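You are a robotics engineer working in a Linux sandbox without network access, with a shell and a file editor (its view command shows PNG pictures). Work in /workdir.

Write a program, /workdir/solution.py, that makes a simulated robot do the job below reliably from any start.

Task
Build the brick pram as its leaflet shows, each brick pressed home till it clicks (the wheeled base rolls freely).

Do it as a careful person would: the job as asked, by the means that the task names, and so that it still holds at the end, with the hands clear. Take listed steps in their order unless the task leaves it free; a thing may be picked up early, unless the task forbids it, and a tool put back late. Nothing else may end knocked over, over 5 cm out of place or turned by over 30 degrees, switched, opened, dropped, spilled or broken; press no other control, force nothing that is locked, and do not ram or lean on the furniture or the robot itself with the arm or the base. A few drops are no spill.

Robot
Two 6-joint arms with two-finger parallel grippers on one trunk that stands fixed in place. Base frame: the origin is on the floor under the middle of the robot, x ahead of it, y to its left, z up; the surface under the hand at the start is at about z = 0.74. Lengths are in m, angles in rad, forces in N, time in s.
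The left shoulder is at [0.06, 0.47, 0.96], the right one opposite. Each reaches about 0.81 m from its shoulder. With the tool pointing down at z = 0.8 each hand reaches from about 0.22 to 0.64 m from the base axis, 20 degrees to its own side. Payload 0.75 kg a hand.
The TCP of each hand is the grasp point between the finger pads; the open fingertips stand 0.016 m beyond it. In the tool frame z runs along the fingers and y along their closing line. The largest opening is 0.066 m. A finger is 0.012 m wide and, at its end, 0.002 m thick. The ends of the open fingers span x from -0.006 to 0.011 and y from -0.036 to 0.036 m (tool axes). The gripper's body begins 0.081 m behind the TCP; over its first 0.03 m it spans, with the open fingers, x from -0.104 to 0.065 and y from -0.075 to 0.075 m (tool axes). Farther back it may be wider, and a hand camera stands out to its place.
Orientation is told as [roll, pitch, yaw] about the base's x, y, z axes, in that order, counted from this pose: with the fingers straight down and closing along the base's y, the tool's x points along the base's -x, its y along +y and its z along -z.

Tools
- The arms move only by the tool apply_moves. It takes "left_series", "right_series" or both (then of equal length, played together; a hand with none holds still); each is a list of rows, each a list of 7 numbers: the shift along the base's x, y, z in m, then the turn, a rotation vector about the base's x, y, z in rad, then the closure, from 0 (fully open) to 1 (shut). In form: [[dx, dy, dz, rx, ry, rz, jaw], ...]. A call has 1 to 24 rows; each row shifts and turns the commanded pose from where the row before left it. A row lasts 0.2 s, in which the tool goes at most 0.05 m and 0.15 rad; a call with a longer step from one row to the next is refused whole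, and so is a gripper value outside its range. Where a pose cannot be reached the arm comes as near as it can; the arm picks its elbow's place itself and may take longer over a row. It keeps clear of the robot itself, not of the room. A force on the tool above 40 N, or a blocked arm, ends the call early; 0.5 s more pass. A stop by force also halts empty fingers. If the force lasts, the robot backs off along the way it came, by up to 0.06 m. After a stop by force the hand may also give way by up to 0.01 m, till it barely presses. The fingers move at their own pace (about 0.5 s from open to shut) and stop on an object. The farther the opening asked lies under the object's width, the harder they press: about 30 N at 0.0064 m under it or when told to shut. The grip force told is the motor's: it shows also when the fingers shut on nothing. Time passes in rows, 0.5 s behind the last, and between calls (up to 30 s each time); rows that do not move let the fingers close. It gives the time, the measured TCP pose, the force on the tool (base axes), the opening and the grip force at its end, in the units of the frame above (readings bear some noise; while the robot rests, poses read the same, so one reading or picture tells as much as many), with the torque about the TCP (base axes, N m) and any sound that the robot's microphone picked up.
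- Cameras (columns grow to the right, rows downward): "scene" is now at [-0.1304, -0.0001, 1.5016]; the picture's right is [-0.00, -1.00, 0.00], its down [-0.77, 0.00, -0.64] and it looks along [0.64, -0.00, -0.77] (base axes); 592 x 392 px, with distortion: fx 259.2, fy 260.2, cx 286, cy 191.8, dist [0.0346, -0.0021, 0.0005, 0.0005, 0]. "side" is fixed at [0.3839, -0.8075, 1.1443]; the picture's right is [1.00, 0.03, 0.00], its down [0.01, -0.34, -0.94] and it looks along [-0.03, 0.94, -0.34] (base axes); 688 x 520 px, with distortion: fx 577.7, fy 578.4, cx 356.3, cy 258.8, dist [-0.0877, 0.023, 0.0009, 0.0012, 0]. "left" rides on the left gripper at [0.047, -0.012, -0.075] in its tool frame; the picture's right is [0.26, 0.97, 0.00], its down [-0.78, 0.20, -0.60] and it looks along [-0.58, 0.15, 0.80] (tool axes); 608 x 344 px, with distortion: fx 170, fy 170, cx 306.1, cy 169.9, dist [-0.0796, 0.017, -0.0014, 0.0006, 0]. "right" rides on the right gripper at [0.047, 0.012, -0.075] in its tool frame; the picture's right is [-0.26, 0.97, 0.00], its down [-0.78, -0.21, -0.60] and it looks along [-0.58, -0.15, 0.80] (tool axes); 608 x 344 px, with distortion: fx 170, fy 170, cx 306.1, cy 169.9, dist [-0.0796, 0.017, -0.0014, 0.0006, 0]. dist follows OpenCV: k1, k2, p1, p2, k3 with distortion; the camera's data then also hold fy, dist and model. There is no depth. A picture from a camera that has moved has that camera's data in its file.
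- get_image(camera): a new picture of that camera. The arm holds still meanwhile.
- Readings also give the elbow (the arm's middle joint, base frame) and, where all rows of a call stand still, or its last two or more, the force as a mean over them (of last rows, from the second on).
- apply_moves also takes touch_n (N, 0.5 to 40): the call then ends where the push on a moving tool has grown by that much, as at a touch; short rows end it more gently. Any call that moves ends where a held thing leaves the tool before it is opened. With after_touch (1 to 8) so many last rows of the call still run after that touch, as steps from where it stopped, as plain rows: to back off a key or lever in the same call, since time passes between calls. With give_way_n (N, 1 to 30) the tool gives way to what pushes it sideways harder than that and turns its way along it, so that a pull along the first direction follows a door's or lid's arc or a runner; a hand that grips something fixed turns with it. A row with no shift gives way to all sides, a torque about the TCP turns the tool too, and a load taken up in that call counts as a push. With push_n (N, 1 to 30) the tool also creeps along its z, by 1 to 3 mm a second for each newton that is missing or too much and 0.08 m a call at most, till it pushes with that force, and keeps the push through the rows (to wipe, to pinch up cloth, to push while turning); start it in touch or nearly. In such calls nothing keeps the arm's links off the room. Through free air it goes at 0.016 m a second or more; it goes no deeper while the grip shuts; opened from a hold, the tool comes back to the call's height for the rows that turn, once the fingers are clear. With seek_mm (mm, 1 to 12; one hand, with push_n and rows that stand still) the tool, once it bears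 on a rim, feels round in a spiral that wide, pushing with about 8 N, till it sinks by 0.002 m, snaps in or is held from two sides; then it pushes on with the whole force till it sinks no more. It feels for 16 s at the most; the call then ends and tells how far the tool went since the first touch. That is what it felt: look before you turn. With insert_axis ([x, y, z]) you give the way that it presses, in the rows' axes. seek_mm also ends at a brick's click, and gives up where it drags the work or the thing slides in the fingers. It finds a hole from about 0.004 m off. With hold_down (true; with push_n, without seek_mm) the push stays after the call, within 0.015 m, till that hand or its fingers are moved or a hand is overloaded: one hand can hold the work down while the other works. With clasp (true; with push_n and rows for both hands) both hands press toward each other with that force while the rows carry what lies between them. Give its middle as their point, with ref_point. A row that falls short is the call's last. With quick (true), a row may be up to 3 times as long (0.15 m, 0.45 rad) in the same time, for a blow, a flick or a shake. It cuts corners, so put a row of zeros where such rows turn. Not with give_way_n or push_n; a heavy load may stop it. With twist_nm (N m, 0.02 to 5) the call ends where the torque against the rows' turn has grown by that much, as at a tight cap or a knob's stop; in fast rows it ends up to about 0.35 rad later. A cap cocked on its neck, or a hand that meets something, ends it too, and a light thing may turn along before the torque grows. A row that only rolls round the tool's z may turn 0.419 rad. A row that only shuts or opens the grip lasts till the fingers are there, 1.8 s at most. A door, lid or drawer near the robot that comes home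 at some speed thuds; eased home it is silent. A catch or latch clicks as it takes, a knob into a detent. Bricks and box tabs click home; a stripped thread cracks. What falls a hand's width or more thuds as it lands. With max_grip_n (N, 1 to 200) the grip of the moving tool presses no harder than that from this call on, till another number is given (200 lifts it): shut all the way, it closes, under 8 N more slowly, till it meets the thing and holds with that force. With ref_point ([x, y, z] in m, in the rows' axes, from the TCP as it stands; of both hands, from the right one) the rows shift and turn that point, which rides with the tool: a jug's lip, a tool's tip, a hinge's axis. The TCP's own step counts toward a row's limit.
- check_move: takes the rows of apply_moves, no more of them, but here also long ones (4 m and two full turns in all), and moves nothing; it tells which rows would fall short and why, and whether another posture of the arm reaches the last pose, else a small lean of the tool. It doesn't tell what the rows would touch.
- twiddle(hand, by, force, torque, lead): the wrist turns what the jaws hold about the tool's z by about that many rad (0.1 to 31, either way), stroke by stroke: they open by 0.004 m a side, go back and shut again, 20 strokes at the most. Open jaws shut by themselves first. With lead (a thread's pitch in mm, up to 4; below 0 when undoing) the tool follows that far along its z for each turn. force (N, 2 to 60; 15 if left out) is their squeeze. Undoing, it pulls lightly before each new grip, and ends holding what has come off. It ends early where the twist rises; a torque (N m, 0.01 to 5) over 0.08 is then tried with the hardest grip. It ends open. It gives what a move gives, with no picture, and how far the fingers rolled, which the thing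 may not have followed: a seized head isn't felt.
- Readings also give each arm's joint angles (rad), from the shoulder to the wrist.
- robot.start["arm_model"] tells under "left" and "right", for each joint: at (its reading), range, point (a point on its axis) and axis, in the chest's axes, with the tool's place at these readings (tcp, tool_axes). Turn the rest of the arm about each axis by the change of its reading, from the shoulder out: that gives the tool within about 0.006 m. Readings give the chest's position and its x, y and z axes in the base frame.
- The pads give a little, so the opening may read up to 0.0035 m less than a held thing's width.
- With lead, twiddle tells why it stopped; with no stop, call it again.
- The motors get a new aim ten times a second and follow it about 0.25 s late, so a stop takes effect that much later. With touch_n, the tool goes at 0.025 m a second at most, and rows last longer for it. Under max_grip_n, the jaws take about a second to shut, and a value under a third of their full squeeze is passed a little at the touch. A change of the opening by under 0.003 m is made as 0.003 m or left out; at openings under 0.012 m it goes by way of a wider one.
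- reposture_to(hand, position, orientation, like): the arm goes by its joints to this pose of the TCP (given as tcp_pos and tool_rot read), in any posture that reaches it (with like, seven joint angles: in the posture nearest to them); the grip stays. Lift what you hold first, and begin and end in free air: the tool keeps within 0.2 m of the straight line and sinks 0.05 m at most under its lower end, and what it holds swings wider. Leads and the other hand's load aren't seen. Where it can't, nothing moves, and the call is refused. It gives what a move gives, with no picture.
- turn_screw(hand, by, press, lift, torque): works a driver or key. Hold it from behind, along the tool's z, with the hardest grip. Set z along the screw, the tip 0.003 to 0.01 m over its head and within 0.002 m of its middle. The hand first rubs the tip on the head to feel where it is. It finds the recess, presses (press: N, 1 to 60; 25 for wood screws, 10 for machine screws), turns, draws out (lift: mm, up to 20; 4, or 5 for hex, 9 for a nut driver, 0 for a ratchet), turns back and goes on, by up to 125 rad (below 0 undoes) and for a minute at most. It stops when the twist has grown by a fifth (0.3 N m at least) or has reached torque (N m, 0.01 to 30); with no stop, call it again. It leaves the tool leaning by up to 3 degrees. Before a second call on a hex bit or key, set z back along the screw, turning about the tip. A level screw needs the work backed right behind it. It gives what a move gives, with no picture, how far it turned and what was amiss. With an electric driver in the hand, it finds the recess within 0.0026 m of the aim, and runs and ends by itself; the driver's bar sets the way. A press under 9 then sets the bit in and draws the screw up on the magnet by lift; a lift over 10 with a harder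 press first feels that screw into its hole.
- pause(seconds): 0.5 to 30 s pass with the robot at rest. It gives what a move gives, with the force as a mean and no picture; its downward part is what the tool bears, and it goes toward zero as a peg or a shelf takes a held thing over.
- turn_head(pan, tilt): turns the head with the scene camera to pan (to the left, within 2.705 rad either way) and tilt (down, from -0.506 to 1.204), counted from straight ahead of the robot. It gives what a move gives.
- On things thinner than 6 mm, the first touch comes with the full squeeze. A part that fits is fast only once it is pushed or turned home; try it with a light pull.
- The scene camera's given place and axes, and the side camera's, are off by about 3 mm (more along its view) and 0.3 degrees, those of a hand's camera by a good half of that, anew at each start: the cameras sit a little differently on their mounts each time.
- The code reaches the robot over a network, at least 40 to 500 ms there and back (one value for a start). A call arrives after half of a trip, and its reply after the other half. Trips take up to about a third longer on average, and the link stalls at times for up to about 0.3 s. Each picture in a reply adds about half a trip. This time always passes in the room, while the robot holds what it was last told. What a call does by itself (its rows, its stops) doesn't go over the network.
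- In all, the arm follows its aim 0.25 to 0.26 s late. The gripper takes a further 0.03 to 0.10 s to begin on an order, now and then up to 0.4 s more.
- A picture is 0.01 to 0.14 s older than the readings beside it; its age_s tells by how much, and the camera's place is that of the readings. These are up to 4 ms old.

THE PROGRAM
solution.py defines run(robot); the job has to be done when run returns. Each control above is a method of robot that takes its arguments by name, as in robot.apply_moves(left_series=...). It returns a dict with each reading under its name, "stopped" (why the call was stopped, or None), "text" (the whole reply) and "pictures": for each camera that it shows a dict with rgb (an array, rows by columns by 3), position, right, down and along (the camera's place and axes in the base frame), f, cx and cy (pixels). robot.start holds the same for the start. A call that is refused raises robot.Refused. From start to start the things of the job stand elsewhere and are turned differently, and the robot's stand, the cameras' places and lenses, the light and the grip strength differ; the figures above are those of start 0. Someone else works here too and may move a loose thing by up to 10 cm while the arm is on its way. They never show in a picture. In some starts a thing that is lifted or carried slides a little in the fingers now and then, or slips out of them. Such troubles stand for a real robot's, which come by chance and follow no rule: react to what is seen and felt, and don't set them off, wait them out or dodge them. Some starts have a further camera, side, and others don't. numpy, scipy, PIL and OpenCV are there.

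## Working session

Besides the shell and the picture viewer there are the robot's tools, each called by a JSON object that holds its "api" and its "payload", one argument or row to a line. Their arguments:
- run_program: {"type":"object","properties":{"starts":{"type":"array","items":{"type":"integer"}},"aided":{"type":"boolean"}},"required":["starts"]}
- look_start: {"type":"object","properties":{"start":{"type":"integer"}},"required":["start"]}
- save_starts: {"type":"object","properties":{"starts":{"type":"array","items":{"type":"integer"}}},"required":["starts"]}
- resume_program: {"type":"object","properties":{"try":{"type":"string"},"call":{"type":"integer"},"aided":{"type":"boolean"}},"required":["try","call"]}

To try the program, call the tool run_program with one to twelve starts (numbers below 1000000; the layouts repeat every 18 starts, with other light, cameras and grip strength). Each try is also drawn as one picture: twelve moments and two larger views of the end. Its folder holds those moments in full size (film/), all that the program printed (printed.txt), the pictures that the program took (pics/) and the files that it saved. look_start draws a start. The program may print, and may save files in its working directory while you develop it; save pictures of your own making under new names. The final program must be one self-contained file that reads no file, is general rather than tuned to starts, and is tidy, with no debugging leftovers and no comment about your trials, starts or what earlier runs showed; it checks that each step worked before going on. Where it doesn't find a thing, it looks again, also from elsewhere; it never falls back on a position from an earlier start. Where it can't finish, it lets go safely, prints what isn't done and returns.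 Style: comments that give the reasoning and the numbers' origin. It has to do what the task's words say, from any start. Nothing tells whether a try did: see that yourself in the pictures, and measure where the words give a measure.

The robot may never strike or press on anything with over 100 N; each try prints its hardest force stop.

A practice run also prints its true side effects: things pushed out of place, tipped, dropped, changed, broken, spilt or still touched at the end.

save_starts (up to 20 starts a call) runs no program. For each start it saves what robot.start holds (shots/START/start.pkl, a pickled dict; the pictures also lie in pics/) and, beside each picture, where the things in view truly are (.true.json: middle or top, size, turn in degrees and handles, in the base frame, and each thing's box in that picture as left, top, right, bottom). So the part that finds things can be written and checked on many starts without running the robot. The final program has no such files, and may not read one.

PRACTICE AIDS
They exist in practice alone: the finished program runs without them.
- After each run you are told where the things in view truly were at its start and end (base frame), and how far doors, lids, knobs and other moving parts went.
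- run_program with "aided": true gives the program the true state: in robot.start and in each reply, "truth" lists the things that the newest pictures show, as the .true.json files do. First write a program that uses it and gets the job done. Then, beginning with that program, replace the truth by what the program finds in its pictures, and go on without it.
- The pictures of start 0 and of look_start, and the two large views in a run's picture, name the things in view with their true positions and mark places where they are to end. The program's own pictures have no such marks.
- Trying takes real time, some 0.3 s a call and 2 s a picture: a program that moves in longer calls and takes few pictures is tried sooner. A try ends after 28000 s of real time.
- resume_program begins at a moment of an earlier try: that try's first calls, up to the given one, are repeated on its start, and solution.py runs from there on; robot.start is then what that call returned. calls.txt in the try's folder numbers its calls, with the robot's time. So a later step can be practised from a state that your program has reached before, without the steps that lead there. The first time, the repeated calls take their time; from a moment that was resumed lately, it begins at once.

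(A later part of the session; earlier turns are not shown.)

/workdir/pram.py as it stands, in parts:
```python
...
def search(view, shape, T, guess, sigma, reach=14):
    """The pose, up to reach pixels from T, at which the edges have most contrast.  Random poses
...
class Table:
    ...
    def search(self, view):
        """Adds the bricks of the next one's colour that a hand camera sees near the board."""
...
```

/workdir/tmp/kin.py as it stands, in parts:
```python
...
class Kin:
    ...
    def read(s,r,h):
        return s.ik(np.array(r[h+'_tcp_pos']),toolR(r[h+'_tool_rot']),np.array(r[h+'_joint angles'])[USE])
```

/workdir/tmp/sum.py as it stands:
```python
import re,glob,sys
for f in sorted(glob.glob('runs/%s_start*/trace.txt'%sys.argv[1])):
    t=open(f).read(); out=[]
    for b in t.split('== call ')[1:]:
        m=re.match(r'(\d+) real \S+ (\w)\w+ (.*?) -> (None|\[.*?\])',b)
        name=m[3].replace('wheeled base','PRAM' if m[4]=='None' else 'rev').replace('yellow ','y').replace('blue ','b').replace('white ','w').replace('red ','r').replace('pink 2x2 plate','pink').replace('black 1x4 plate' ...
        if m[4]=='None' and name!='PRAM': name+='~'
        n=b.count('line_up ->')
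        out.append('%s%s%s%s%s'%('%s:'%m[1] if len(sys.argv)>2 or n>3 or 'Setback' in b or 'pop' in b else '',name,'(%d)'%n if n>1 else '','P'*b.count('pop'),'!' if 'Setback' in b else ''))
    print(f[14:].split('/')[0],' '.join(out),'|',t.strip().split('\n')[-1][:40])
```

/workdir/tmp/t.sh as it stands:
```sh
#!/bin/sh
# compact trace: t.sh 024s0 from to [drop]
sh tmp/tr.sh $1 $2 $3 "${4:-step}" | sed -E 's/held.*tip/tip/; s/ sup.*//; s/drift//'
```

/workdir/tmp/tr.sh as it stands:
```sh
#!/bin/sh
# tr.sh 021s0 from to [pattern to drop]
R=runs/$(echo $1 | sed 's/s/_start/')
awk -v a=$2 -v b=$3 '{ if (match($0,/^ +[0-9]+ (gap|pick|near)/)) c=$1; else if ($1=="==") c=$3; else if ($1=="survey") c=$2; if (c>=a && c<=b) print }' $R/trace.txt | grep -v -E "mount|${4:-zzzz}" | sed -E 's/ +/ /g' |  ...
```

{"api": "run_program", "payload": {
  "starts": [55,56,59,60,61,63,64,65,68,69]
}}

```text
start 55: the program ran to its end; ended at 1355 s after 1014 calls; force stops 1, the hardest at 40 N; side effects: none; picture: runs/044_start55/film.png
truly, at the start (base frame, m): dark grey wheeled base middle [0.458, -0.028, 0.767], turned 1.0 degrees; blue two-by-four brick middle [0.407, -0.316, 0.761], turned 146.0 degrees; white two-by-four brick middle [0.371, 0.193, 0.761], turned 92.0 degrees; blue two-by-four brick middle [0.436, 0.164, 0.761], turned 94.0 degrees; white two-by-two brick middle [0.435, 0.312, 0.761], turned 94.0 degrees; pink two-by-two building plate middle [0.44, 0.245, 0.754], turned 87.0 degrees; blue one-by-four brick middle [0.322, -0.298, 0.761], turned 88.0 degrees; blue one-by-four brick middle [0.319, -0.202, 0.761], turned 92.0 degrees; red two-by-four brick middle [0.446, -0.196, 0.761], turned 92.0 degrees; red two-by-four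 brick middle [0.372, 0.292, 0.761], turned 92.0 degrees; red two-by-four sloped brick middle [0.378, -0.2, 0.761], turned 2.0 degrees; yellow round brick middle [0.315, 0.32, 0.761], turned -90.0 degrees; yellow round brick middle [0.321, -0.371, 0.761], turned 93.0 degrees; yellow one-by-four brick middle [0.314, 0.142, 0.761], turned 91.0 degrees; black one-by-four building plate middle [0.314, 0.244, 0.754], turned -91.0 degrees; toy wheel middle [0.424, 0.012, 0.763], turned to 0.0 degrees (shut 0.0, open 360.0)
truly, at the end (base frame, m): dark grey wheeled base middle [0.353, -0.02, 0.767], turned -3.0 degrees; blue two-by-four brick middle [0.321, -0.018, 0.793], turned 87.0 degrees; white two-by-four brick middle [0.353, -0.02, 0.793], turned 87.0 degrees; blue two-by-four brick middle [0.385, -0.021, 0.793], turned 87.0 degrees; white two-by-two brick middle [0.353, -0.02, 0.812], turned 87.0 degrees; pink two-by-two building plate middle [0.385, -0.021, 0.806], turned 87.0 degrees; blue one-by-four brick middle [0.371, 0.003, 0.812], turned 177.0 degrees; blue one-by-four brick middle [0.368, -0.045, 0.812], turned -3.0 degrees; red two-by-four brick middle [0.321, -0.018, 0.812], turned 87.0 degrees; red two-by-four brick middle [0.321, -0.018, 0.831], turned 87.0 degrees; red two-by-four sloped brick middle [0.322, -0.018, 0.85], turned 177.0 degrees; yellow round brick middle [0.395, 0.002, 0.831], turned -91.0 degrees; yellow round brick middle [0.392, -0.046, 0.831], turned 82.0 degrees; yellow one-by-four brick middle [0.394, -0.022, 0.85], turned 87.0 degrees; black one-by-four building plate middle [0.394, -0.022, 0.863], turned 87.0 degrees
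truly, parts that move: toy wheel turns from 0 (shut) to 360 (open) degrees: 0 at the start, -104.6 to 60.6 on the way, 18.3 at the end
939 Setback at the black 1x4 plate of step 10: the pram has rolled away.
1014 The pram is built.
built 14 {'move': 681, 'pic': 333, 'calls': 1014} 2485s

start 56: the program ran to its end; ended at 1772 s after 1184 calls; force stops 1, the hardest at 42 N; side effects: none; picture: runs/044_start56/film.png
truly, at the start (base frame, m): dark grey wheeled base middle [0.51, 0.02, 0.767], turned 0.0 degrees; blue two-by-four brick middle [0.447, -0.36, 0.761], turned -143.0 degrees; white two-by-four brick middle [0.427, 0.242, 0.761], turned 91.0 degrees; blue two-by-four brick middle [0.491, 0.212, 0.761], turned 93.0 degrees; white two-by-two brick middle [0.493, 0.36, 0.761], turned 94.0 degrees; pink two-by-two building plate middle [0.496, 0.293, 0.754], turned 86.0 degrees; blue one-by-four brick middle [0.365, -0.273, 0.761], turned -79.0 degrees; blue one-by-four brick middle [0.369, -0.152, 0.761], turned 91.0 degrees; red two-by-four brick middle [0.496, -0.148, 0.761], turned 91.0 degrees; red two-by-four brick middle [0.43, 0.341, 0.761], turned 91.0 degrees; red two-by-four sloped brick middle [0.428, -0.151, 0.761], turned 2.0 degrees; yellow round brick middle [0.373, 0.37, 0.761], turned -91.0 degrees; yellow round brick middle [0.383, -0.349, 0.761], turned 42.0 degrees; yellow one-by-four brick middle [0.369, 0.192, 0.761], turned 90.0 degrees; black one-by-four building plate middle [0.371, 0.294, 0.754], turned -92.0 degrees; toy wheel middle [0.477, 0.06, 0.763], turned to 0.0 degrees (shut 0.0, open 360.0)
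truly, at the end (base frame, m): dark grey wheeled base middle [0.408, 0.0, 0.767], turned 2.0 degrees; blue two-by-four brick middle [0.376, -0.001, 0.793], turned -88.0 degrees; white two-by-four brick middle [0.408, 0.0, 0.793], turned 91.0 degrees; blue two-by-four brick middle [0.44, 0.001, 0.793], turned 92.0 degrees; white two-by-two brick middle [0.408, 0.0, 0.812], turned 91.0 degrees; pink two-by-two building plate middle [0.44, 0.001, 0.806], turned 92.0 degrees; blue one-by-four brick middle [0.423, 0.024, 0.812], turned 2.0 degrees; blue one-by-four brick middle [0.425, -0.024, 0.812], turned 2.0 degrees; red two-by-four brick middle [0.376, -0.001, 0.812], turned 92.0 degrees; red two-by-four brick middle [0.376, -0.001, 0.831], turned 92.0 degrees; red two-by-four sloped brick middle [0.376, -0.001, 0.85], turned -178.0 degrees; yellow round brick middle [0.448, 0.024, 0.831], turned -80.0 degrees; yellow round brick middle [0.449, -0.023, 0.831], turned 40.0 degrees; yellow one-by-four brick middle [0.464, 0.006, 0.761], turned 89.0 degrees; black one-by-four building plate middle [0.371, 0.293, 0.754], turned -92.0 degrees
truly, parts that move: toy wheel turns from 0 (shut) to 360 (open) degrees: 0 at the start, -204.1 to 47.3 on the way, -189.6 at the end
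25 Setback at the blue 2x4 of step 2: the left arm was stopped: stopped in row 6 (left hand): the held thing left the tool; the commanded pose is now the measured one.
1046 Setback at the yellow 1x4 of step 9: the pram has rolled too far.
1090 Setback at the yellow 1x4 of step 9: the brick is not in view or out of reach.
1097 Setback at the yellow 1x4 of step 9: it is not on the pram.
1112 Setback at the yellow 1x4 of step 9: the brick is not in view or out of reach.
1118 Setback at the yellow 1x4 of step 9: it is not on the pram.
1133 Setback at the yellow 1x4 of step 9: the brick is not in view or out of reach.
1139 Setback at the yellow 1x4 of step 9: it is not on the pram.
1154 Setback at the yellow 1x4 of step 9: the brick is not in view or out of reach.
1161 Setback at the yellow 1x4 of step 9: it is not on the pram.
1176 Setback at the yellow 1x4 of step 9: the brick is not in view or out of reach.
1182 Setback at the yellow 1x4 of step 9: it is not on the pram.
1184 Not fitted: yellow 1x4 of step 9, black 1x4 plate of step 10
built 12 {'move': 803, 'pic': 381, 'calls': 1184} 2902s

start 59: the program ran to its end; ended at 1792 s after 1228 calls; force stops 1, the hardest at 45 N; side effects: none; picture: runs/044_start59/film.png
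truly, at the start (base frame, m): dark grey wheeled base middle [0.502, -0.047, 0.767], turned 0.0 degrees; blue two-by-four brick middle [0.435, -0.371, 0.761], turned -85.0 degrees; white two-by-four brick middle [0.419, 0.175, 0.761], turned 91.0 degrees; blue two-by-four brick middle [0.483, 0.145, 0.761], turned 93.0 degrees; white two-by-two brick middle [0.484, 0.293, 0.761], turned 94.0 degrees; pink two-by-two building plate middle [0.488, 0.226, 0.754], turned 86.0 degrees; blue one-by-four brick middle [0.369, -0.333, 0.761], turned -107.0 degrees; blue one-by-four brick middle [0.362, -0.219, 0.761], turned 91.0 degrees; red two-by-four brick middle [0.489, -0.215, 0.761], turned 92.0 degrees; red two-by-four brick middle [0.421, 0.274, 0.761], turned 91.0 degrees; red two-by-four sloped brick middle [0.421, -0.218, 0.761], turned 2.0 degrees; yellow round brick middle [0.364, 0.302, 0.761], turned -91.0 degrees; yellow round brick middle [0.362, -0.388, 0.761], turned 93.0 degrees; yellow one-by-four brick middle [0.361, 0.125, 0.761], turned 91.0 degrees; black one-by-four building plate middle [0.363, 0.226, 0.754], turned -92.0 degrees; toy wheel middle [0.469, -0.007, 0.763], turned to 0.0 degrees (shut 0.0, open 360.0)
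truly, at the end (base frame, m): dark grey wheeled base middle [0.405, 0.002, 0.767], turned 0.0 degrees; blue two-by-four brick middle [0.373, 0.002, 0.793], turned 90.0 degrees; white two-by-four brick middle [0.405, 0.002, 0.793], turned 90.0 degrees; blue two-by-four brick middle [0.437, 0.003, 0.793], turned 90.0 degrees; white two-by-two brick middle [0.405, 0.002, 0.812], turned 90.0 degrees; pink two-by-two building plate middle [0.437, 0.003, 0.805], turned 90.0 degrees; blue one-by-four brick middle [0.421, 0.026, 0.812], turned -180.0 degrees; blue one-by-four brick middle [0.421, -0.022, 0.812], turned -180.0 degrees; red two-by-four brick middle [0.373, 0.002, 0.812], turned 90.0 degrees; red two-by-four brick middle [0.373, 0.002, 0.831], turned 90.0 degrees; red two-by-four sloped brick middle [0.373, 0.002, 0.85], turned -180.0 degrees; yellow round brick middle [0.445, 0.027, 0.831], turned -103.0 degrees; yellow round brick middle [0.445, -0.021, 0.831], turned 90.0 degrees; yellow one-by-four brick middle [0.445, 0.003, 0.85], turned 90.0 degrees; black one-by-four building plate middle [0.445, 0.003, 0.863], turned 90.0 degrees
truly, parts that move: toy wheel turns from 0 (shut) to 360 (open) degrees: 0 at the start, -298.8 to 24.7 on the way, -261.7 at the end
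1136 Setback at the black 1x4 plate of step 10: the pram has rolled too far.
1228 The pram is built.
built 14 {'move': 854, 'pic': 374, 'calls': 1228} 2933s

start 60: the program ran to its end; ended at 367 s after 245 calls; force stops 1, the hardest at 48 N; side effects: none; picture: runs/044_start60/film.png
truly, at the start (base frame, m): dark grey wheeled base middle [0.507, 0.066, 0.767], turned -1.0 degrees; blue two-by-four brick middle [0.505, -0.243, 0.761], turned -152.0 degrees; white two-by-four brick middle [0.428, 0.289, 0.761], turned 90.0 degrees; blue two-by-four brick middle [0.492, 0.258, 0.761], turned 92.0 degrees; white two-by-two brick middle [0.496, 0.406, 0.761], turned 93.0 degrees; pink two-by-two building plate middle [0.498, 0.339, 0.754], turned 85.0 degrees; blue one-by-four brick middle [0.356, -0.29, 0.761], turned 151.0 degrees; blue one-by-four brick middle [0.362, -0.104, 0.761], turned 90.0 degrees; red two-by-four brick middle [0.49, -0.102, 0.761], turned 90.0 degrees; red two-by-four brick middle [0.432, 0.388, 0.761], turned 90.0 degrees; red two-by-four sloped brick middle [0.422, -0.104, 0.761], turned 1.0 degrees; yellow round brick middle [0.376, 0.418, 0.761], turned -92.0 degrees; yellow round brick middle [0.404, -0.166, 0.761], turned 98.0 degrees; yellow one-by-four brick middle [0.369, 0.241, 0.761], turned 89.0 degrees; black one-by-four building plate middle [0.373, 0.342, 0.754], turned -93.0 degrees; toy wheel middle [0.475, 0.106, 0.763], turned to 0.0 degrees (shut 0.0, open 360.0)
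truly, at the end (base frame, m): dark grey wheeled base middle [0.322, -0.002, 0.763], turned 17.0 degrees; blue two-by-four brick middle [0.505, -0.244, 0.761], turned -152.0 degrees; white two-by-four brick middle [0.428, 0.289, 0.761], turned 90.0 degrees; blue two-by-four brick middle [0.349, 0.007, 0.792], turned 107.0 degrees; white two-by-two brick middle [0.496, 0.406, 0.761], turned 93.0 degrees; pink two-by-two building plate middle [0.498, 0.339, 0.754], turned 85.0 degrees; blue one-by-four brick middle [0.356, -0.29, 0.761], turned 151.0 degrees; blue one-by-four brick middle [0.362, -0.104, 0.761], turned 90.0 degrees; red two-by-four brick middle [0.49, -0.102, 0.761], turned 90.0 degrees; red two-by-four brick middle [0.432, 0.388, 0.761], turned 90.0 degrees; red two-by-four sloped brick middle [0.422, -0.104, 0.761], turned 1.0 degrees; yellow round brick middle [0.376, 0.417, 0.761], turned -92.0 degrees; yellow round brick middle [0.404, -0.166, 0.761], turned 98.0 degrees; yellow one-by-four brick middle [0.369, 0.24, 0.761], turned 89.0 degrees; black one-by-four building plate middle [0.373, 0.342, 0.754], turned -93.0 degrees
truly, parts that move: toy wheel turns from 0 (shut) to 360 (open) degrees: 0 at the start, -415.4 to 2.1 on the way, -196.7 at the end
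110 Setback at the blue 2x4 of step 2: it is not where it was.
120 Setback at the blue 2x4 of step 2: it is not on the pram.
132 Setback at the blue 2x4 of step 2: it is no longer where it was.
143 Setback at the blue 2x4 of step 2: it is no longer where it was.
152 Setback at the blue 2x4 of step 2: it is not where it was.
161 Setback at the blue 2x4 of step 2: it is not where it was.
192 Setback at the blue 2x4 of step 2: the hand does not settle over it.
201 Setback at the blue 2x4 of step 2: it is not where it was.
212 Setback at the blue 2x4 of step 2: it is no longer where it was.
221 Setback at the blue 2x4 of step 2: it is not where it was.
231 Setback at the blue 2x4 of step 2: the left arm does not reach there.
241 Setback at the blue 2x4 of step 2: it is not where it was.
245 Not fitted: blue 2x4 of step 2, white 2x4 of step 2, blue 2x4 of step 2, pink 2x2 plate of step 3, white 2x2 of step 3, blue 1x4 of step 4, blue 1x4 of step 4, red 2x4 of step 5, red 2x4 of step 6, red slope of step 7, yellow round of step 8, yellow round of step 8, yellow 1x4 of step 9, black 1x4 plate of step 10
built 0 {'move': 186, 'pic': 59, 'calls': 245} 486s

start 61: the program ran to its end; ended at 1485 s after 970 calls; force stops 1, the hardest at 40 N; side effects: none; picture: runs/044_start61/film.png
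truly, at the start (base frame, m): dark grey wheeled base middle [0.41, -0.08, 0.767], turned 0.0 degrees; blue two-by-four brick middle [0.44, -0.328, 0.761], turned -32.0 degrees; white two-by-four brick middle [0.327, 0.142, 0.761], turned 91.0 degrees; blue two-by-four brick middle [0.391, 0.113, 0.761], turned 93.0 degrees; white two-by-two brick middle [0.393, 0.261, 0.761], turned 94.0 degrees; pink two-by-two building plate middle [0.396, 0.193, 0.754], turned 86.0 degrees; blue one-by-four brick middle [0.28, -0.394, 0.761], turned -78.0 degrees; blue one-by-four brick middle [0.269, -0.252, 0.761], turned 91.0 degrees; red two-by-four brick middle [0.396, -0.247, 0.761], turned 91.0 degrees; red two-by-four brick middle [0.329, 0.241, 0.761], turned 91.0 degrees; red two-by-four sloped brick middle [0.328, -0.251, 0.761], turned 2.0 degrees; yellow round brick middle [0.273, 0.27, 0.761], turned -91.0 degrees; yellow round brick middle [0.266, -0.486, 0.748], turned 1.0 degrees; yellow one-by-four brick middle [0.269, 0.093, 0.761], turned 90.0 degrees; black one-by-four building plate middle [0.271, 0.194, 0.754], turned -92.0 degrees; toy wheel middle [0.377, -0.04, 0.763], turned to 0.0 degrees (shut 0.0, open 360.0)
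truly, at the end (base frame, m): dark grey wheeled base middle [0.358, -0.014, 0.767], turned 2.0 degrees; blue two-by-four brick middle [0.326, -0.015, 0.793], turned -88.0 degrees; white two-by-four brick middle [0.358, -0.014, 0.793], turned -88.0 degrees; blue two-by-four brick middle [0.39, -0.013, 0.793], turned 92.0 degrees; white two-by-two brick middle [0.358, -0.014, 0.812], turned 92.0 degrees; pink two-by-two building plate middle [0.39, -0.013, 0.806], turned 92.0 degrees; blue one-by-four brick middle [0.374, 0.01, 0.812], turned -178.0 degrees; blue one-by-four brick middle [0.375, -0.038, 0.812], turned 2.0 degrees; red two-by-four brick middle [0.326, -0.015, 0.812], turned 92.0 degrees; red two-by-four brick middle [0.326, -0.015, 0.831], turned 92.0 degrees; red two-by-four sloped brick middle [0.327, -0.015, 0.85], turned -178.0 degrees; yellow round brick middle [0.398, 0.011, 0.831], turned -86.0 degrees; yellow round brick middle [0.323, -0.485, 0.748], turned 0.0 degrees; yellow one-by-four brick middle [0.268, 0.094, 0.761], turned -1.0 degrees; black one-by-four building plate middle [0.271, 0.194, 0.754], turned -92.0 degrees
truly, parts that move: toy wheel turns from 0 (shut) to 360 (open) degrees: 0 at the start, -131.5 to 5.4 on the way, -91.7 at the end
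585 Setback at the yellow round of step 8: it is no longer where it was.
599 Setback at the yellow round of step 8: it is not where it was.
682 Setback at the yellow round of step 8: from close by it is a yellow 1x4 that lies otherwise.
698 Setback at the yellow round of step 8: from close by it is a yellow round that lies otherwise.
743 Setback at the yellow round of step 8: from close by it is a yellow round that lies otherwise.
765 Setback at the yellow round of step 8: from close by it is a yellow round that lies otherwise.
787 Setback at the yellow round of step 8: from close by it is a yellow round that lies otherwise.
811 Setback at the yellow round of step 8: from close by it is a yellow round that lies otherwise.
833 Setback at the yellow round of step 8: from close by it is a yellow round that lies otherwise.
855 Setback at the yellow round of step 8: from close by it is a yellow round that lies otherwise.
877 Setback at the yellow round of step 8: from close by it is a yellow round that lies otherwise.
899 Setback at the yellow round of step 8: from close by it is a yellow round that lies otherwise.
921 Setback at the yellow round of step 8: from close by it is a yellow round that lies otherwise.
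943 Setback at the yellow round of step 8: from close by it is a yellow round that lies otherwise.
967 Setback at the yellow round of step 8: from close by it is a yellow round that lies otherwise.
970 Not fitted: yellow round of step 8, yellow 1x4 of step 9, black 1x4 plate of step 10
built 11 {'move': 669, 'pic': 301, 'calls': 970} 2074s

start 63: the program ran to its end; ended at 1510 s after 1213 calls; force stops 1, the hardest at 40 N; side effects: none; picture: runs/044_start63/film.png
truly, at the start (base frame, m): dark grey wheeled base middle [0.56, 0.02, 0.767], turned 0.0 degrees; blue two-by-four brick middle [0.519, -0.333, 0.761], turned 81.0 degrees; white two-by-four brick middle [0.477, 0.242, 0.761], turned 91.0 degrees; blue two-by-four brick middle [0.541, 0.212, 0.761], turned 93.0 degrees; white two-by-two brick middle [0.543, 0.36, 0.761], turned 94.0 degrees; pink two-by-two building plate middle [0.546, 0.293, 0.754], turned 86.0 degrees; blue one-by-four brick middle [0.561, -0.222, 0.761], turned -54.0 degrees; blue one-by-four brick middle [0.419, -0.152, 0.761], turned 91.0 degrees; red two-by-four brick middle [0.546, -0.148, 0.761], turned 91.0 degrees; red two-by-four brick middle [0.48, 0.341, 0.761], turned 91.0 degrees; red two-by-four sloped brick middle [0.478, -0.151, 0.761], turned 2.0 degrees; yellow round brick middle [0.423, 0.37, 0.761], turned -91.0 degrees; yellow round brick middle [0.41, -0.281, 0.761], turned 142.0 degrees; yellow one-by-four brick middle [0.419, 0.192, 0.761], turned 90.0 degrees; black one-by-four building plate middle [0.421, 0.294, 0.754], turned -92.0 degrees; toy wheel middle [0.527, 0.06, 0.763], turned to 0.0 degrees (shut 0.0, open 360.0)
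truly, at the end (base frame, m): dark grey wheeled base middle [0.451, 0.005, 0.767], turned -1.0 degrees; blue two-by-four brick middle [0.483, 0.004, 0.793], turned 89.0 degrees; white two-by-four brick middle [0.451, 0.005, 0.793], turned 89.0 degrees; blue two-by-four brick middle [0.419, 0.006, 0.793], turned 89.0 degrees; white two-by-two brick middle [0.451, 0.005, 0.812], turned 89.0 degrees; pink two-by-two building plate middle [0.483, 0.004, 0.805], turned 89.0 degrees; blue one-by-four brick middle [0.468, 0.029, 0.812], turned -1.0 degrees; blue one-by-four brick middle [0.467, -0.019, 0.812], turned 179.0 degrees; red two-by-four brick middle [0.419, 0.006, 0.812], turned 89.0 degrees; red two-by-four brick middle [0.419, 0.006, 0.831], turned 89.0 degrees; red two-by-four sloped brick middle [0.419, 0.006, 0.85], turned 179.0 degrees; yellow round brick middle [0.492, 0.028, 0.831], turned -97.0 degrees; yellow round brick middle [0.491, -0.02, 0.831], turned 127.0 degrees; yellow one-by-four brick middle [0.491, 0.004, 0.85], turned 89.0 degrees; black one-by-four building plate middle [0.491, 0.004, 0.863], turned -91.0 degrees
truly, parts that move: toy wheel turns from 0 (shut) to 360 (open) degrees: 0 at the start, -169.9 to 5.2 on the way, -103 at the end
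42 Setback at the blue 2x4 of step 2: it is no longer where it was.
974 Setback at the yellow 1x4 of step 9: the pram has rolled too far.
1009 Setback at the yellow 1x4 of step 9: the left arm was stopped: stopped in row 20 (left hand): the force on the tool passed its limit at 40 N (the readings are from after the stop); the commanded pose is now the measured one.
1213 The pram is built.
built 14 {'move': 830, 'pic': 383, 'calls': 1213} 2657s

start 64: the program ran to its end; ended at 1292 s after 1117 calls; force stops 0; side effects: none; picture: runs/044_start64/film.png
truly, at the start (base frame, m): dark grey wheeled base middle [0.51, -0.03, 0.767], turned 0.0 degrees; blue two-by-four brick middle [0.434, -0.444, 0.752], turned -138.0 degrees; white two-by-four brick middle [0.427, 0.192, 0.761], turned 91.0 degrees; blue two-by-four brick middle [0.491, 0.162, 0.761], turned 93.0 degrees; white two-by-two brick middle [0.493, 0.31, 0.761], turned 94.0 degrees; pink two-by-two building plate middle [0.496, 0.243, 0.754], turned 86.0 degrees; blue one-by-four brick middle [0.36, -0.442, 0.756], turned 81.0 degrees; blue one-by-four brick middle [0.369, -0.202, 0.761], turned 91.0 degrees; red two-by-four brick middle [0.496, -0.198, 0.761], turned 91.0 degrees; red two-by-four brick middle [0.43, 0.291, 0.761], turned 91.0 degrees; red two-by-four sloped brick middle [0.428, -0.201, 0.761], turned 2.0 degrees; yellow round brick middle [0.373, 0.32, 0.761], turned -91.0 degrees; yellow round brick middle [0.475, -0.267, 0.761], turned -32.0 degrees; yellow one-by-four brick middle [0.369, 0.142, 0.761], turned 90.0 degrees; black one-by-four building plate middle [0.371, 0.244, 0.754], turned -92.0 degrees; toy wheel middle [0.477, -0.07, 0.763], turned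 to 0.0 degrees (shut 0.0, open 360.0)
truly, at the end (base frame, m): dark grey wheeled base middle [0.397, -0.001, 0.767], turned -7.0 degrees; blue two-by-four brick middle [0.365, 0.003, 0.793], turned -97.0 degrees; white two-by-four brick middle [0.397, 0.0, 0.793], turned 83.0 degrees; blue two-by-four brick middle [0.429, -0.004, 0.793], turned 83.0 degrees; white two-by-two brick middle [0.397, 0.0, 0.812], turned 83.0 degrees; pink two-by-two building plate middle [0.429, -0.004, 0.806], turned 83.0 degrees; blue one-by-four brick middle [0.416, 0.021, 0.812], turned -7.0 degrees; blue one-by-four brick middle [0.41, -0.026, 0.812], turned -7.0 degrees; red two-by-four brick middle [0.365, 0.003, 0.812], turned 83.0 degrees; red two-by-four brick middle [0.365, 0.003, 0.831], turned 83.0 degrees; red two-by-four sloped brick middle [0.365, 0.003, 0.85], turned 173.0 degrees; yellow round brick middle [0.44, 0.019, 0.831], turned -94.0 degrees; yellow round brick middle [0.434, -0.029, 0.831], turned -35.0 degrees; yellow one-by-four brick middle [0.437, -0.005, 0.85], turned 83.0 degrees; black one-by-four building plate middle [0.437, -0.005, 0.863], turned -97.0 degrees
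truly, parts that move: toy wheel turns from 0 (shut) to 360 (open) degrees: 0 at the start, -249.8 to 16.5 on the way, -223 at the end
1117 The pram is built.
built 14 {'move': 762, 'pic': 355, 'calls': 1117} 2499s

start 65: the program ran to its end; ended at 1460 s after 1213 calls; force stops 0; side effects: none; picture: runs/044_start65/film.png
truly, at the start (base frame, m): dark grey wheeled base middle [0.56, -0.03, 0.767], turned 0.0 degrees; blue two-by-four brick middle [0.537, -0.336, 0.761], turned 108.0 degrees; white two-by-four brick middle [0.477, 0.192, 0.761], turned 91.0 degrees; blue two-by-four brick middle [0.541, 0.163, 0.761], turned 93.0 degrees; white two-by-two brick middle [0.543, 0.311, 0.761], turned 94.0 degrees; pink two-by-two building plate middle [0.546, 0.243, 0.754], turned 86.0 degrees; blue one-by-four brick middle [0.42, -0.298, 0.761], turned 88.0 degrees; blue one-by-four brick middle [0.419, -0.202, 0.761], turned 91.0 degrees; red two-by-four brick middle [0.546, -0.197, 0.761], turned 91.0 degrees; red two-by-four brick middle [0.479, 0.291, 0.761], turned 91.0 degrees; red two-by-four sloped brick middle [0.478, -0.201, 0.761], turned 2.0 degrees; yellow round brick middle [0.423, 0.32, 0.761], turned -91.0 degrees; yellow round brick middle [0.52, -0.273, 0.761], turned 121.0 degrees; yellow one-by-four brick middle [0.419, 0.143, 0.761], turned 90.0 degrees; black one-by-four building plate middle [0.421, 0.244, 0.754], turned -92.0 degrees; toy wheel middle [0.527, 0.01, 0.763], turned to 0.0 degrees (shut 0.0, open 360.0)
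truly, at the end (base frame, m): dark grey wheeled base middle [0.449, -0.005, 0.767], turned -4.0 degrees; blue two-by-four brick middle [0.481, -0.007, 0.793], turned 86.0 degrees; white two-by-four brick middle [0.449, -0.005, 0.793], turned 86.0 degrees; blue two-by-four brick middle [0.417, -0.003, 0.793], turned 86.0 degrees; white two-by-two brick middle [0.449, -0.005, 0.812], turned 86.0 degrees; pink two-by-two building plate middle [0.481, -0.007, 0.805], turned 87.0 degrees; blue one-by-four brick middle [0.467, 0.018, 0.812], turned 176.0 degrees; blue one-by-four brick middle [0.464, -0.03, 0.812], turned 176.0 degrees; red two-by-four brick middle [0.417, -0.003, 0.831], turned 86.0 degrees; red two-by-four brick middle [0.417, -0.003, 0.812], turned 86.0 degrees; red two-by-four sloped brick middle [0.418, -0.003, 0.85], turned 176.0 degrees; yellow round brick middle [0.491, 0.016, 0.831], turned -98.0 degrees; yellow round brick middle [0.488, -0.032, 0.831], turned 130.0 degrees; yellow one-by-four brick middle [0.489, -0.008, 0.85], turned 86.0 degrees; black one-by-four building plate middle [0.489, -0.008, 0.863], turned -94.0 degrees
truly, parts that move: toy wheel turns from 0 (shut) to 360 (open) degrees: 0 at the start, -302.6 to 15.7 on the way, -102.5 at the end
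335 Setback at the white 2x2 of step 3: the left arm was stopped: stopped in row 3 (left hand): the held thing left the tool; the commanded pose is now the measured one.
1213 The pram is built.
built 14 {'move': 825, 'pic': 388, 'calls': 1213} 2560s

start 68: the program ran to its end; ended at 1318 s after 999 calls; force stops 0; side effects: none; picture: runs/044_start68/film.png
truly, at the start (base frame, m): dark grey wheeled base middle [0.51, -0.027, 0.767], turned 0.0 degrees; blue two-by-four brick middle [0.43, -0.394, 0.761], turned -173.0 degrees; white two-by-four brick middle [0.426, 0.194, 0.761], turned 91.0 degrees; blue two-by-four brick middle [0.49, 0.165, 0.761], turned 93.0 degrees; white two-by-two brick middle [0.491, 0.313, 0.761], turned 94.0 degrees; pink two-by-two building plate middle [0.495, 0.246, 0.754], turned 86.0 degrees; blue one-by-four brick middle [0.507, -0.271, 0.761], turned 148.0 degrees; blue one-by-four brick middle [0.37, -0.2, 0.761], turned 91.0 degrees; red two-by-four brick middle [0.498, -0.195, 0.761], turned 92.0 degrees; red two-by-four brick middle [0.428, 0.293, 0.761], turned 92.0 degrees; red two-by-four sloped brick middle [0.43, -0.199, 0.761], turned 2.0 degrees; yellow round brick middle [0.371, 0.322, 0.761], turned -91.0 degrees; yellow round brick middle [0.453, -0.479, 0.752], turned 21.0 degrees; yellow one-by-four brick middle [0.368, 0.144, 0.761], turned 91.0 degrees; black one-by-four building plate middle [0.37, 0.246, 0.754], turned -91.0 degrees; toy wheel middle [0.477, 0.013, 0.763], turned to 0.0 degrees (shut 0.0, open 360.0)
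truly, at the end (base frame, m): dark grey wheeled base middle [0.397, -0.004, 0.767], turned -1.0 degrees; blue two-by-four brick middle [0.365, -0.003, 0.793], turned -91.0 degrees; white two-by-four brick middle [0.397, -0.004, 0.793], turned 89.0 degrees; blue two-by-four brick middle [0.429, -0.004, 0.793], turned 89.0 degrees; white two-by-two brick middle [0.397, -0.004, 0.812], turned 89.0 degrees; pink two-by-two building plate middle [0.429, -0.004, 0.806], turned 89.0 degrees; blue one-by-four brick middle [0.414, 0.02, 0.812], turned 179.0 degrees; blue one-by-four brick middle [0.413, -0.028, 0.812], turned 179.0 degrees; red two-by-four brick middle [0.365, -0.003, 0.812], turned 89.0 degrees; red two-by-four brick middle [0.365, -0.003, 0.831], turned 89.0 degrees; red two-by-four sloped brick middle [0.365, -0.003, 0.85], turned 179.0 degrees; yellow round brick middle [0.438, 0.019, 0.831], turned -103.0 degrees; yellow round brick middle [0.437, -0.029, 0.831], turned 7.0 degrees; yellow one-by-four brick middle [0.437, -0.005, 0.85], turned 89.0 degrees; black one-by-four building plate middle [0.437, -0.005, 0.863], turned 89.0 degrees
truly, parts that move: toy wheel turns from 0 (shut) to 360 (open) degrees: 0 at the start, -225.5 to 13.1 on the way, -182.7 at the end
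936 Setback at the black 1x4 plate of step 10: it is not where it was.
999 The pram is built.
built 14 {'move': 678, 'pic': 321, 'calls': 999} 2337s

start 69: the program ran to its end; ended at 1196 s after 1054 calls; force stops 0; side effects: none; picture: runs/044_start69/film.png
truly, at the start (base frame, m): dark grey wheeled base middle [0.453, 0.053, 0.767], turned 0.0 degrees; blue two-by-four brick middle [0.412, -0.259, 0.761], turned 132.0 degrees; white two-by-four brick middle [0.369, 0.275, 0.761], turned 91.0 degrees; blue two-by-four brick middle [0.433, 0.245, 0.761], turned 93.0 degrees; white two-by-two brick middle [0.435, 0.393, 0.761], turned 94.0 degrees; pink two-by-two building plate middle [0.438, 0.326, 0.754], turned 86.0 degrees; blue one-by-four brick middle [0.31, -0.179, 0.761], turned -13.0 degrees; blue one-by-four brick middle [0.312, -0.12, 0.761], turned 91.0 degrees; red two-by-four brick middle [0.44, -0.115, 0.761], turned 92.0 degrees; red two-by-four brick middle [0.371, 0.373, 0.761], turned 91.0 degrees; red two-by-four sloped brick middle [0.371, -0.119, 0.761], turned 2.0 degrees; yellow round brick middle [0.315, 0.402, 0.761], turned -91.0 degrees; yellow round brick middle [0.308, -0.319, 0.761], turned -52.0 degrees; yellow one-by-four brick middle [0.311, 0.225, 0.761], turned 91.0 degrees; black one-by-four building plate middle [0.313, 0.326, 0.754], turned -92.0 degrees; toy wheel middle [0.42, 0.013, 0.763], turned to 0.0 degrees (shut 0.0, open 360.0)
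truly, at the end (base frame, m): dark grey wheeled base middle [0.335, -0.004, 0.767], turned 1.0 degrees; blue two-by-four brick middle [0.303, -0.004, 0.793], turned -89.0 degrees; white two-by-four brick middle [0.335, -0.004, 0.793], turned 91.0 degrees; blue two-by-four brick middle [0.367, -0.003, 0.793], turned 91.0 degrees; white two-by-two brick middle [0.335, -0.004, 0.812], turned 91.0 degrees; pink two-by-two building plate middle [0.367, -0.003, 0.805], turned 91.0 degrees; blue one-by-four brick middle [0.35, 0.021, 0.812], turned 1.0 degrees; blue one-by-four brick middle [0.351, -0.027, 0.812], turned -179.0 degrees; red two-by-four brick middle [0.303, -0.004, 0.812], turned 91.0 degrees; red two-by-four brick middle [0.303, -0.004, 0.831], turned 91.0 degrees; red two-by-four sloped brick middle [0.303, -0.004, 0.85], turned -179.0 degrees; yellow round brick middle [0.374, 0.021, 0.831], turned -88.0 degrees; yellow round brick middle [0.376, -0.027, 0.831], turned -58.0 degrees; yellow one-by-four brick middle [0.375, -0.003, 0.85], turned 91.0 degrees; black one-by-four building plate middle [0.375, -0.002, 0.863], turned -89.0 degrees
truly, parts that move: toy wheel turns from 0 (shut) to 360 (open) degrees: 0 at the start, -172.8 to 20.3 on the way, -139.3 at the end
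1054 The pram is built.
built 14 {'move': 709, 'pic': 345, 'calls': 1054} 2282s
```

```bash
cd /workdir; python3 tmp/sum.py 044 | cut -c1-200 | head -40; sh tmp/t.sh 044s60 20 135 'step|urge|mount' | cut -c1-170 | head -90
```

```text
55 PRAM b2x4 w2x4 b2x4 rev pink(2) w2x2 b1x4 b1x4(2) rev r2x4 r2x4 rslope yround yround(3) 802:y1x4P rev 872:blk(2)! blk rev | >> The pram is built.
56 6:PRAM! PRAM b2x4 PRAM w2x4 rev b2x4(3) rev pink w2x2 b1x4 499:b1x4PP rev r2x4 r2x4(3) rslope(2) yround yround 876:y1x4(4)P rev 1015:y1x4! 1050:PRAM! 1091:rev! 1113:rev! 1134:rev! 1155:rev! 1177:re
59 PRAM b2x4 w2x4 b2x4 rev pink w2x2(3) PRAM b1x4 b1x4 r2x4 rev r2x4 rslope 678:yround(2)P rev yround y1x4 rev 865:blk(13)! PRAM blk rev | >> The pram is built.
60 PRAM b2x4 85:rev! 113:rev! 125:PRAM! 136:PRAM! 147:PRAM! 156:PRAM! 165:PRAM! 196:PRAM! 205:PRAM! 216:PRAM! 225:PRAM! 235:PRAM! | >> Not fitted: blue 2x4 of step 2, white
61 PRAM b2x4 w2x4 b2x4 rev pink w2x2 b1x4 b1x4 r2x4 r2x4 rslope 572:yround! 589:yround! yround(2) 676:yround! 692:yround! yround~ 737:yround! 759:yround! 781:yround! 803:yround! 827:yround! 849:yround
63 PRAM 35:b2x4! b2x4 w2x4 b2x4 rev pink w2x2(3) b1x4 PRAM PRAM b1x4(2) r2x4 rev r2x4 rslope yround(2) PRAM yround 840:y1x4(6)! PRAM 1005:y1x4! 1013:y1x4(3)PPPP rev blk rev | >> The pram is built.
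64 PRAM b2x4 w2x4 b2x4 rev pink w2x2 b1x4 b1x4~ 375:b1x4PP rev r2x4 r2x4(2) PRAM rslope yround PRAM yround(2) PRAM 816:y1x4(6)PPPP 953:revPP rev blk(3) rev | >> The pram is built.
65 PRAM b2x4 w2x4(2) b2x4(3) rev pink 314:PRAM! PRAM w2x2 b1x4 PRAM b1x4 r2x4 rev r2x4(3) rslope(3) yround PRAM yround 949:y1x4(4)P rev PRAM blk 1170:revPP rev | >> The pram is built.
68 PRAM b2x4 w2x4 b2x4 rev pink w2x2(3) PRAM b1x4 PRAM b1x4(2) r2x4 r2x4(3) rslope yround yround(2) y1x4 rev 927:blk! blk rev | >> The pram is built.
69 PRAM b2x4(2) w2x4(2) b2x4 rev pink(2) w2x2(2) b1x4 b1x4 r2x4 rev r2x4(2) rslope yround rev yround y1x4 rev 906:blk(4) rev | >> The pram is built.
 20 pick 0.66 -1.11 14.66 -0.60 -0.35 -0.31 lean 2.3 -4.1
 sink 8.2 swing 0.0
 22 pick -1.39 1.05 5.89 0.18 0.45 -0.28 lean 2.3 -4.1
 24 pick 0.02 -0.21 1.56 0.00 -0.07 -0.24 lean 2.3 -4.1
 26 pick 0.26 1.14 0.31 0.13 -0.16 0.23 lean 2.3 -4.1
 survey 40 14 / 14 [400.73 4.12]
== call 40 real 59s: left blue 2x4 -> [32. 0. 0.] tilt 20 camside [-0.1 -0.9] stretch 541
 41 near entry 12.6 level True lean [ 2.35 -4.13 0. ] bias [ -5.71 -17.77 0.84]
 44 pick 2.45 -0.84 20.08 -0.68 0.45 -0.28 lean 4.2 -1.5
 47 pick -0.87 -0.92 -0.74 0.39 -0.14 -0.44 lean 4.2 -1.5
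 52 gap -2.94 -3.99 23.89 -0.23 -1.57 -2.91 load -0.8 tip 0.0 0.0
 54 gap -0.85 -0.47 17.76 -0.50 0.07 0.20 load -0.3 tip -0.0 -0.0
 56 gap -0.01 0.00 10.38 -0.27 0.30 -0.25 load -0.9 tip 0.0 0.0
 61 gap -0.04 1.61 6.40 0.51 0.85 0.03 load -0.8 tip 0.0 -0.0
 line_up -> True
 sink 1.5 swing 0.0
 66 gap -0.18 1.17 4.54 0.44 0.32 0.13 load 2.7 tip 0.0 0.6
 68 gap -0.10 -0.26 3.84 0.70 0.96 -0.20 load 1.5 tip -0.0 0.1
 slide -> True
 push 12.0 read 13.8  -0.7 0.0 -1.4
 70 gap -0.13 -0.24 2.82 0.69 0.97 -0.06 load 13.2 tip 0.0 0.1
 push 17.6 read 19.9  -0.7 0.0 -1.7
 72 gap -0.12 -0.23 2.65 0.68 0.89 -0.12 load 20.3 tip -0.0 0.1
 push 23.2 read 23.1  -2.4 0.0 -2.0
 74 gap -0.14 -0.22 2.37 0.70 1.46 -0.11 load 22.9 tip 0.0 -0.0
 push 28.799999999999997 read 26.3  -3.3 0.2 -4.4
 76 gap -0.24 -0.11 0.18 0.31 0.47 -0.12 load 26.7 tip 0.1 0.8
 push 34.4 read 37.7  -1.7 0.2 -4.8
 78 gap -0.18 -0.09 0.02 0.15 0.26 -0.08 load 38.9 tip 0.1 0.2
 press -> True
 survey 85 13 / 14 [398.2 3.65]
== call 85 real 183s: right wheeled base -> [32. 0. 0.] tilt 20 camside [0.1 0.9] stretch 540
 86 near entry 0.0 level True lean [0. 0. 0.] bias [0. 0. 0.]
 87 find_brick -0.08 -0.04 0.18 -0.12 0.32 -0.06
 90 pick -1.78 1.29 7.02 0.35 -0.05 0.17 lean 2.5 -1.9
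 93 pick 0.08 -1.32 7.44 -0.72 -0.08 -0.44 lean 2.5 -1.9
 sink 3.0 swing 0.0
 push 10 read 12.2  0.1 -0.1 -0.3
 push 17 read 17.7  -0.5 -0.4 -0.4
 push 24 read 27.4  -0.3 -0.5 -0.4
 push 30 read 31.5  -1.0 -0.5 -0.4
 !! 103 apply_moves ['stopped in row 3 (right hand): the force on the tool passed its limit at 48 N (the readings are from after the stop); the commanded pose is now the 
 push 50 read 1.5  -0.3 -0.5 1.2
 survey 113 14 / 14 [293.67 7.33]
== call 113 real 244s: left wheeled base -> [32. 0. 0.] tilt 20 camside [ 0.9 -0. ] stretch 507
 116 near entry 0.0 level False lean [ 3.21 -3.62 -0.03] bias [-4.93 -8.79 -7.64]
 117 find_brick None
 survey 125 14 / 14 [293.67 7.33]
== call 125 real 263s: left wheeled base -> None tilt 30 camside [0.9 0. ] stretch 530
 126 near entry 10.0 level False lean [ 1.87 -3.71 0.02] bias [ 0.32 -25. 9.09]
```

View /workdir/runs/044_start60/film.png

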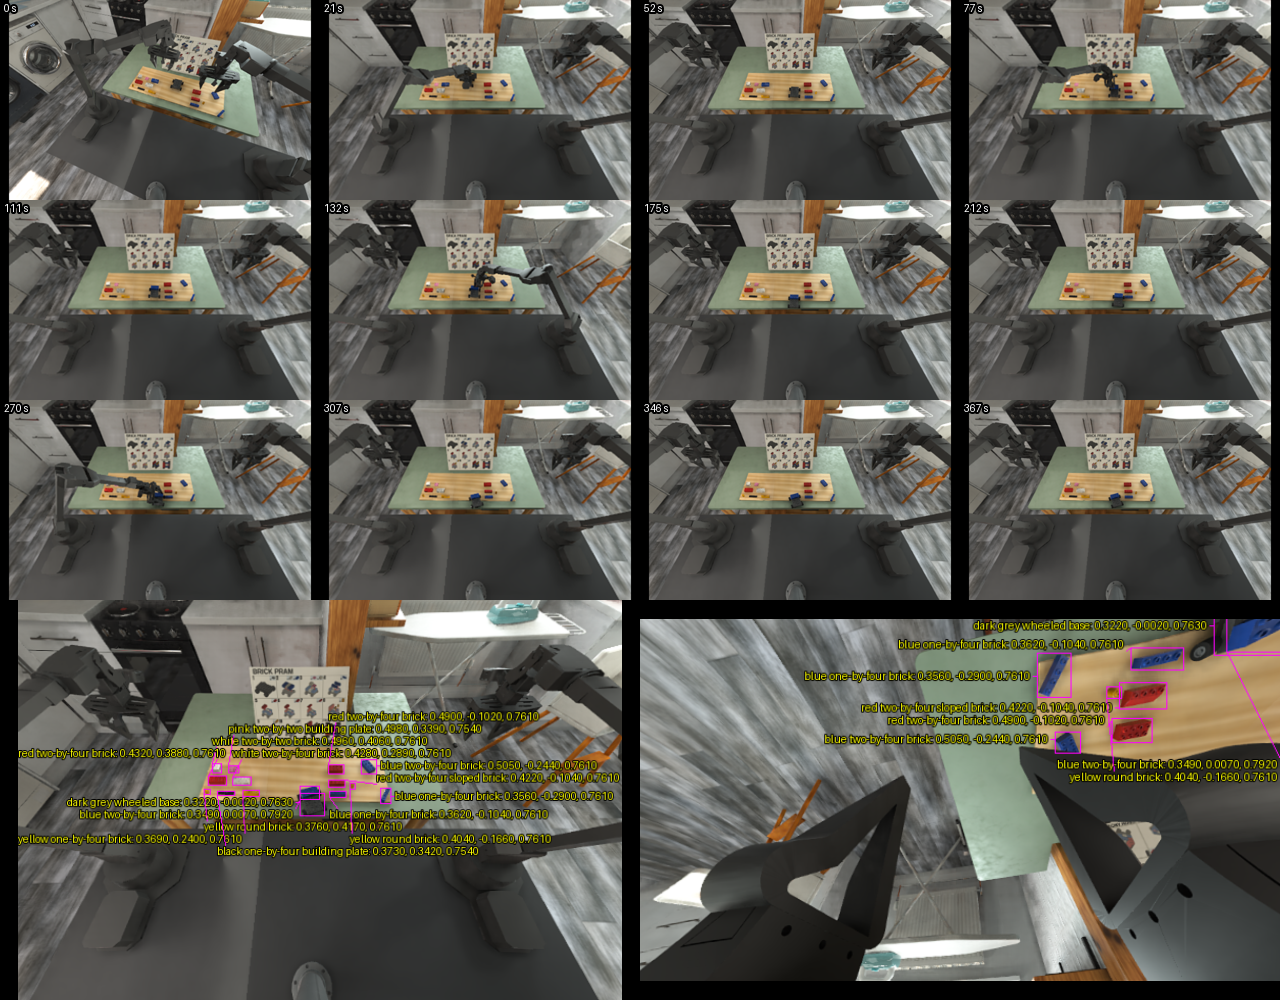

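```bash
cd /workdir; cat > tmp/rev50.py <<'EOF'
import re,glob,sys
for run in sorted(sum([glob.glob('runs/%s_start*'%r) for r in sys.argv[1:]],[])):
    txt=open(run+'/trace.txt').read(); blocks=re.split(r'(?m)^(?=  survey)',txt); prev=None
    for b,nb in zip(blocks,blocks[1:]+['']):
        m=re.search(r'== call (\d+).*?: (\w+) (.*?) -> \[(.*?)\] tilt (-?\d+)',b)
        if not m: continue
        pos=[float(x) for x in m[4].split()]
        seq=''
        for l in b.split('\n'):
            if 'heard' in l and 'click' in l: seq+=' *'
            if 'heard' in l and 'pop' in l: seq+=' POP'
            if 'stopped in' in l: seq+=' STOP'
            p=re.match(r'\s+push ([\d.]+) read ([\d.]+)',l)
            if p: seq+=' %d/%d'%(float(p[1]),float(p[2]))
            f=re.search(r'find_brick\s+(\S+)\s+(\S+)\s+(\S+)',l)
            if f: seq+=' z%s'%f[3]
        if 'wheeled' in m[3]:
            if pos[0]>35: continue
            xy=lambda t:(re.findall(r'survey \d+ .*\[\s*(\S+)\s+(\S+)\s*\]',t) or [(0,0)])[0]
            print(run[5:8]+run[14:],m[1],'%d,%d,%d'%tuple(pos),'FIT',prev,'| REV',seq,'| moved %.0f'%(float(xy(nb)[0])-float(xy(b)[0])))
        prev=' '.join(seq.split()[-3:])
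EOF
python3 tmp/rev50.py 041 042 044 | cut -c1-170
```

```text
04139 193 -32,0,0 FIT 23/21 28/30 34/33 | REV  z0.60 10/13 * 17/19 z0.35 | moved 0
04139 619 -32,0,19 FIT 34/32 STOP 40/3 | REV  z0.81 10/14 * 17/24 z0.08 | moved 0
04140 202 -32,0,0 FIT 23/22 28/24 34/36 | REV  z0.70 10/14 * 17/21 z0.33 | moved 4
04140 508 -32,0,19 FIT 23/26 28/31 34/38 | REV  z0.34 10/12 * 17/21 z-0.34 | moved 0
04143 218 -32,0,0 FIT 23/25 28/30 34/34 | REV  z0.61 10/12 * 17/18 z0.19 | moved 0
04143 358 32,0,19 FIT 21/26 25/31 30/35 | REV  z1.34 10/13 * 17/21 z0.75 | moved 0
04149 621 -32,0,19 FIT 23/22 28/27 34/33 | REV  z0.87 10/13 17/19 * 24/28 z-0.10 | moved -4
04149 697 -32,0,38 FIT 17/23 23/26 28/33 | REV  z-0.13 10/14 * 17/21 z-0.37 | moved 0
04149 998 -32,0,57 FIT  | REV  z0.26 10/15 17/24 24/31 30/36 STOP 50/0 z0.34 | moved 4
04149 1221 -32,0,57 FIT  | REV  z0.24 10/16 17/24 24/25 30/37 STOP 50/2 z0.12 | moved 4
04149 1432 -32,0,57 FIT  | REV  z0.31 10/13 17/19 24/31 30/34 STOP 50/1 z-0.00 | moved 4
04151 509 -32,0,19 FIT 23/23 28/31 34/34 | REV  z0.70 10/15 * 17/21 z0.11 | moved 4
04219 181 -32,0,0 FIT 12/12 17/20 | REV  z1.86 10/13 17/16 * 24/24 z0.34 | moved 0
04219 486 -32,0,19 FIT 23/22 28/29 34/33 | REV  z0.66 10/13 * 17/24 z-0.18 | moved 0
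04224 200 -32,0,0 FIT 12/15 | REV  z2.47 10/14 17/18 24/23 * 30/32 z0.19 | moved -4
04224 417 16,-24,19 FIT * 12/17 POP | REV  z0.32 * 10/13 z0.19 | moved 0
04224 614 -32,0,19 FIT 23/25 28/29 34/34 | REV  z0.58 * 10/19 z-0.01 | moved 0
04226 220 -32,0,0 FIT 12/16 17/21 | REV  z2.08 10/11 17/21 * 24/22 z0.21 | moved 0
04228 214 -32,0,0 FIT 12/17 17/19 | REV  z0.71 10/12 17/21 * 24/25 z0.43 | moved 0
04230 236 -32,0,0 FIT 12/13 17/20 23/23 | REV  z2.01 10/16 17/19 * 24/26 z0.44 | moved 0
04230 480 16,24,19 FIT * 21/23 POP | REV  z-0.00 * 10/12 17/16 24/30 z0.03 | moved -5
04232 227 -32,0,0 FIT 12/17 | REV  z2.57 10/15 17/19 * 24/27 z0.28 | moved 0
04232 669 -32,0,19 FIT 23/23 28/30 34/39 | REV  z0.89 10/14 * 17/21 z0.42 | moved 0
04234 185 -32,0,0 FIT 12/16 17/21 | REV  z1.37 10/14 * 17/23 z0.31 | moved 0
04234 483 -32,0,19 FIT 23/29 28/31 34/36 | REV  z0.44 10/16 * 17/21 z0.04 | moved 4
04235 182 -32,0,0 FIT 12/13 17/19 23/20 | REV  z1.04 10/13 * 17/19 z0.46 | moved 0
04238 226 -32,0,0 FIT 12/13 17/18 23/21 | REV  z1.85 10/14 17/19 * 24/27 z0.11 | moved 0
04455 210 -32,0,0 FIT 12/15 17/21 | REV  z1.79 10/17 17/17 * 24/30 z0.21 | moved 0
04455 487 16,24,19 FIT 21/18 25/26 30/32 | REV  z0.18 * z0.62 | moved -5
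04456 203 0,0,0 FIT 17/23 23/26 28/34 | REV  z0.27 10/12 17/22 24/26 30/33 STOP 50/3 z0.36 | moved 4
04456 323 -32,0,0 FIT 12/16 17/20 | REV  z2.28 10/14 17/19 * 24/28 z0.32 | moved -4
04456 557 16,24,19 FIT 16/18 * POP | REV  z-0.06 * z0.12 | moved -4
04459 189 -32,0,0 FIT 12/13 17/18 | REV  z2.28 10/16 17/19 * 24/27 z0.15 | moved 0
04459 559 -32,0,19 FIT 23/26 28/32 34/35 | REV  z0.24 10/14 17/22 24/29 30/38 STOP 50/4 z0.15 | moved 0
04460 85 32,0,0 FIT 23/23 28/26 34/37 | REV  z0.18 10/12 17/17 24/27 30/31 STOP 50/1 | moved -105
04460 113 32,0,0 FIT 30/31 STOP 50/1 | REV  | moved 0
04461 198 -32,0,0 FIT 12/13 17/20 | REV  z1.96 10/15 17/17 * 24/27 z-0.13 | moved 0
04463 186 -32,0,0 FIT 12/14 | REV  z2.15 10/15 17/21 24/25 * 30/35 z0.19 | moved -4
04463 572 -32,0,19 FIT 23/21 28/29 34/35 | REV  z0.84 10/16 17/19 * 24/27 z0.07 | moved 0
04464 181 -32,0,0 FIT 12/15 17/20 | REV  z2.10 10/14 17/19 * 24/24 z0.31 | moved 0
04464 422 16,24,19 FIT * POP 12/15 | REV  z0.22 10/16 17/20 24/31 z0.11 | moved 0
04465 238 -32,0,0 FIT 12/13 17/19 | REV  z2.18 10/15 17/22 * 24/25 z0.39 | moved -4
04465 605 -32,0,19 FIT 23/25 28/31 34/35 | REV  z0.50 10/14 * 17/20 z0.13 | moved 0
04468 184 -32,0,0 FIT 12/14 17/18 | REV  z1.70 10/11 17/17 * 24/24 z0.07 | moved 0
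04469 252 -32,0,0 FIT 12/14 17/20 | REV  z2.10 10/12 17/20 * 24/24 z0.43 | moved -4
04469 598 -32,0,19 FIT 23/25 28/28 34/39 | REV  z0.05 10/14 * 17/19 z-0.14 | moved 0
```

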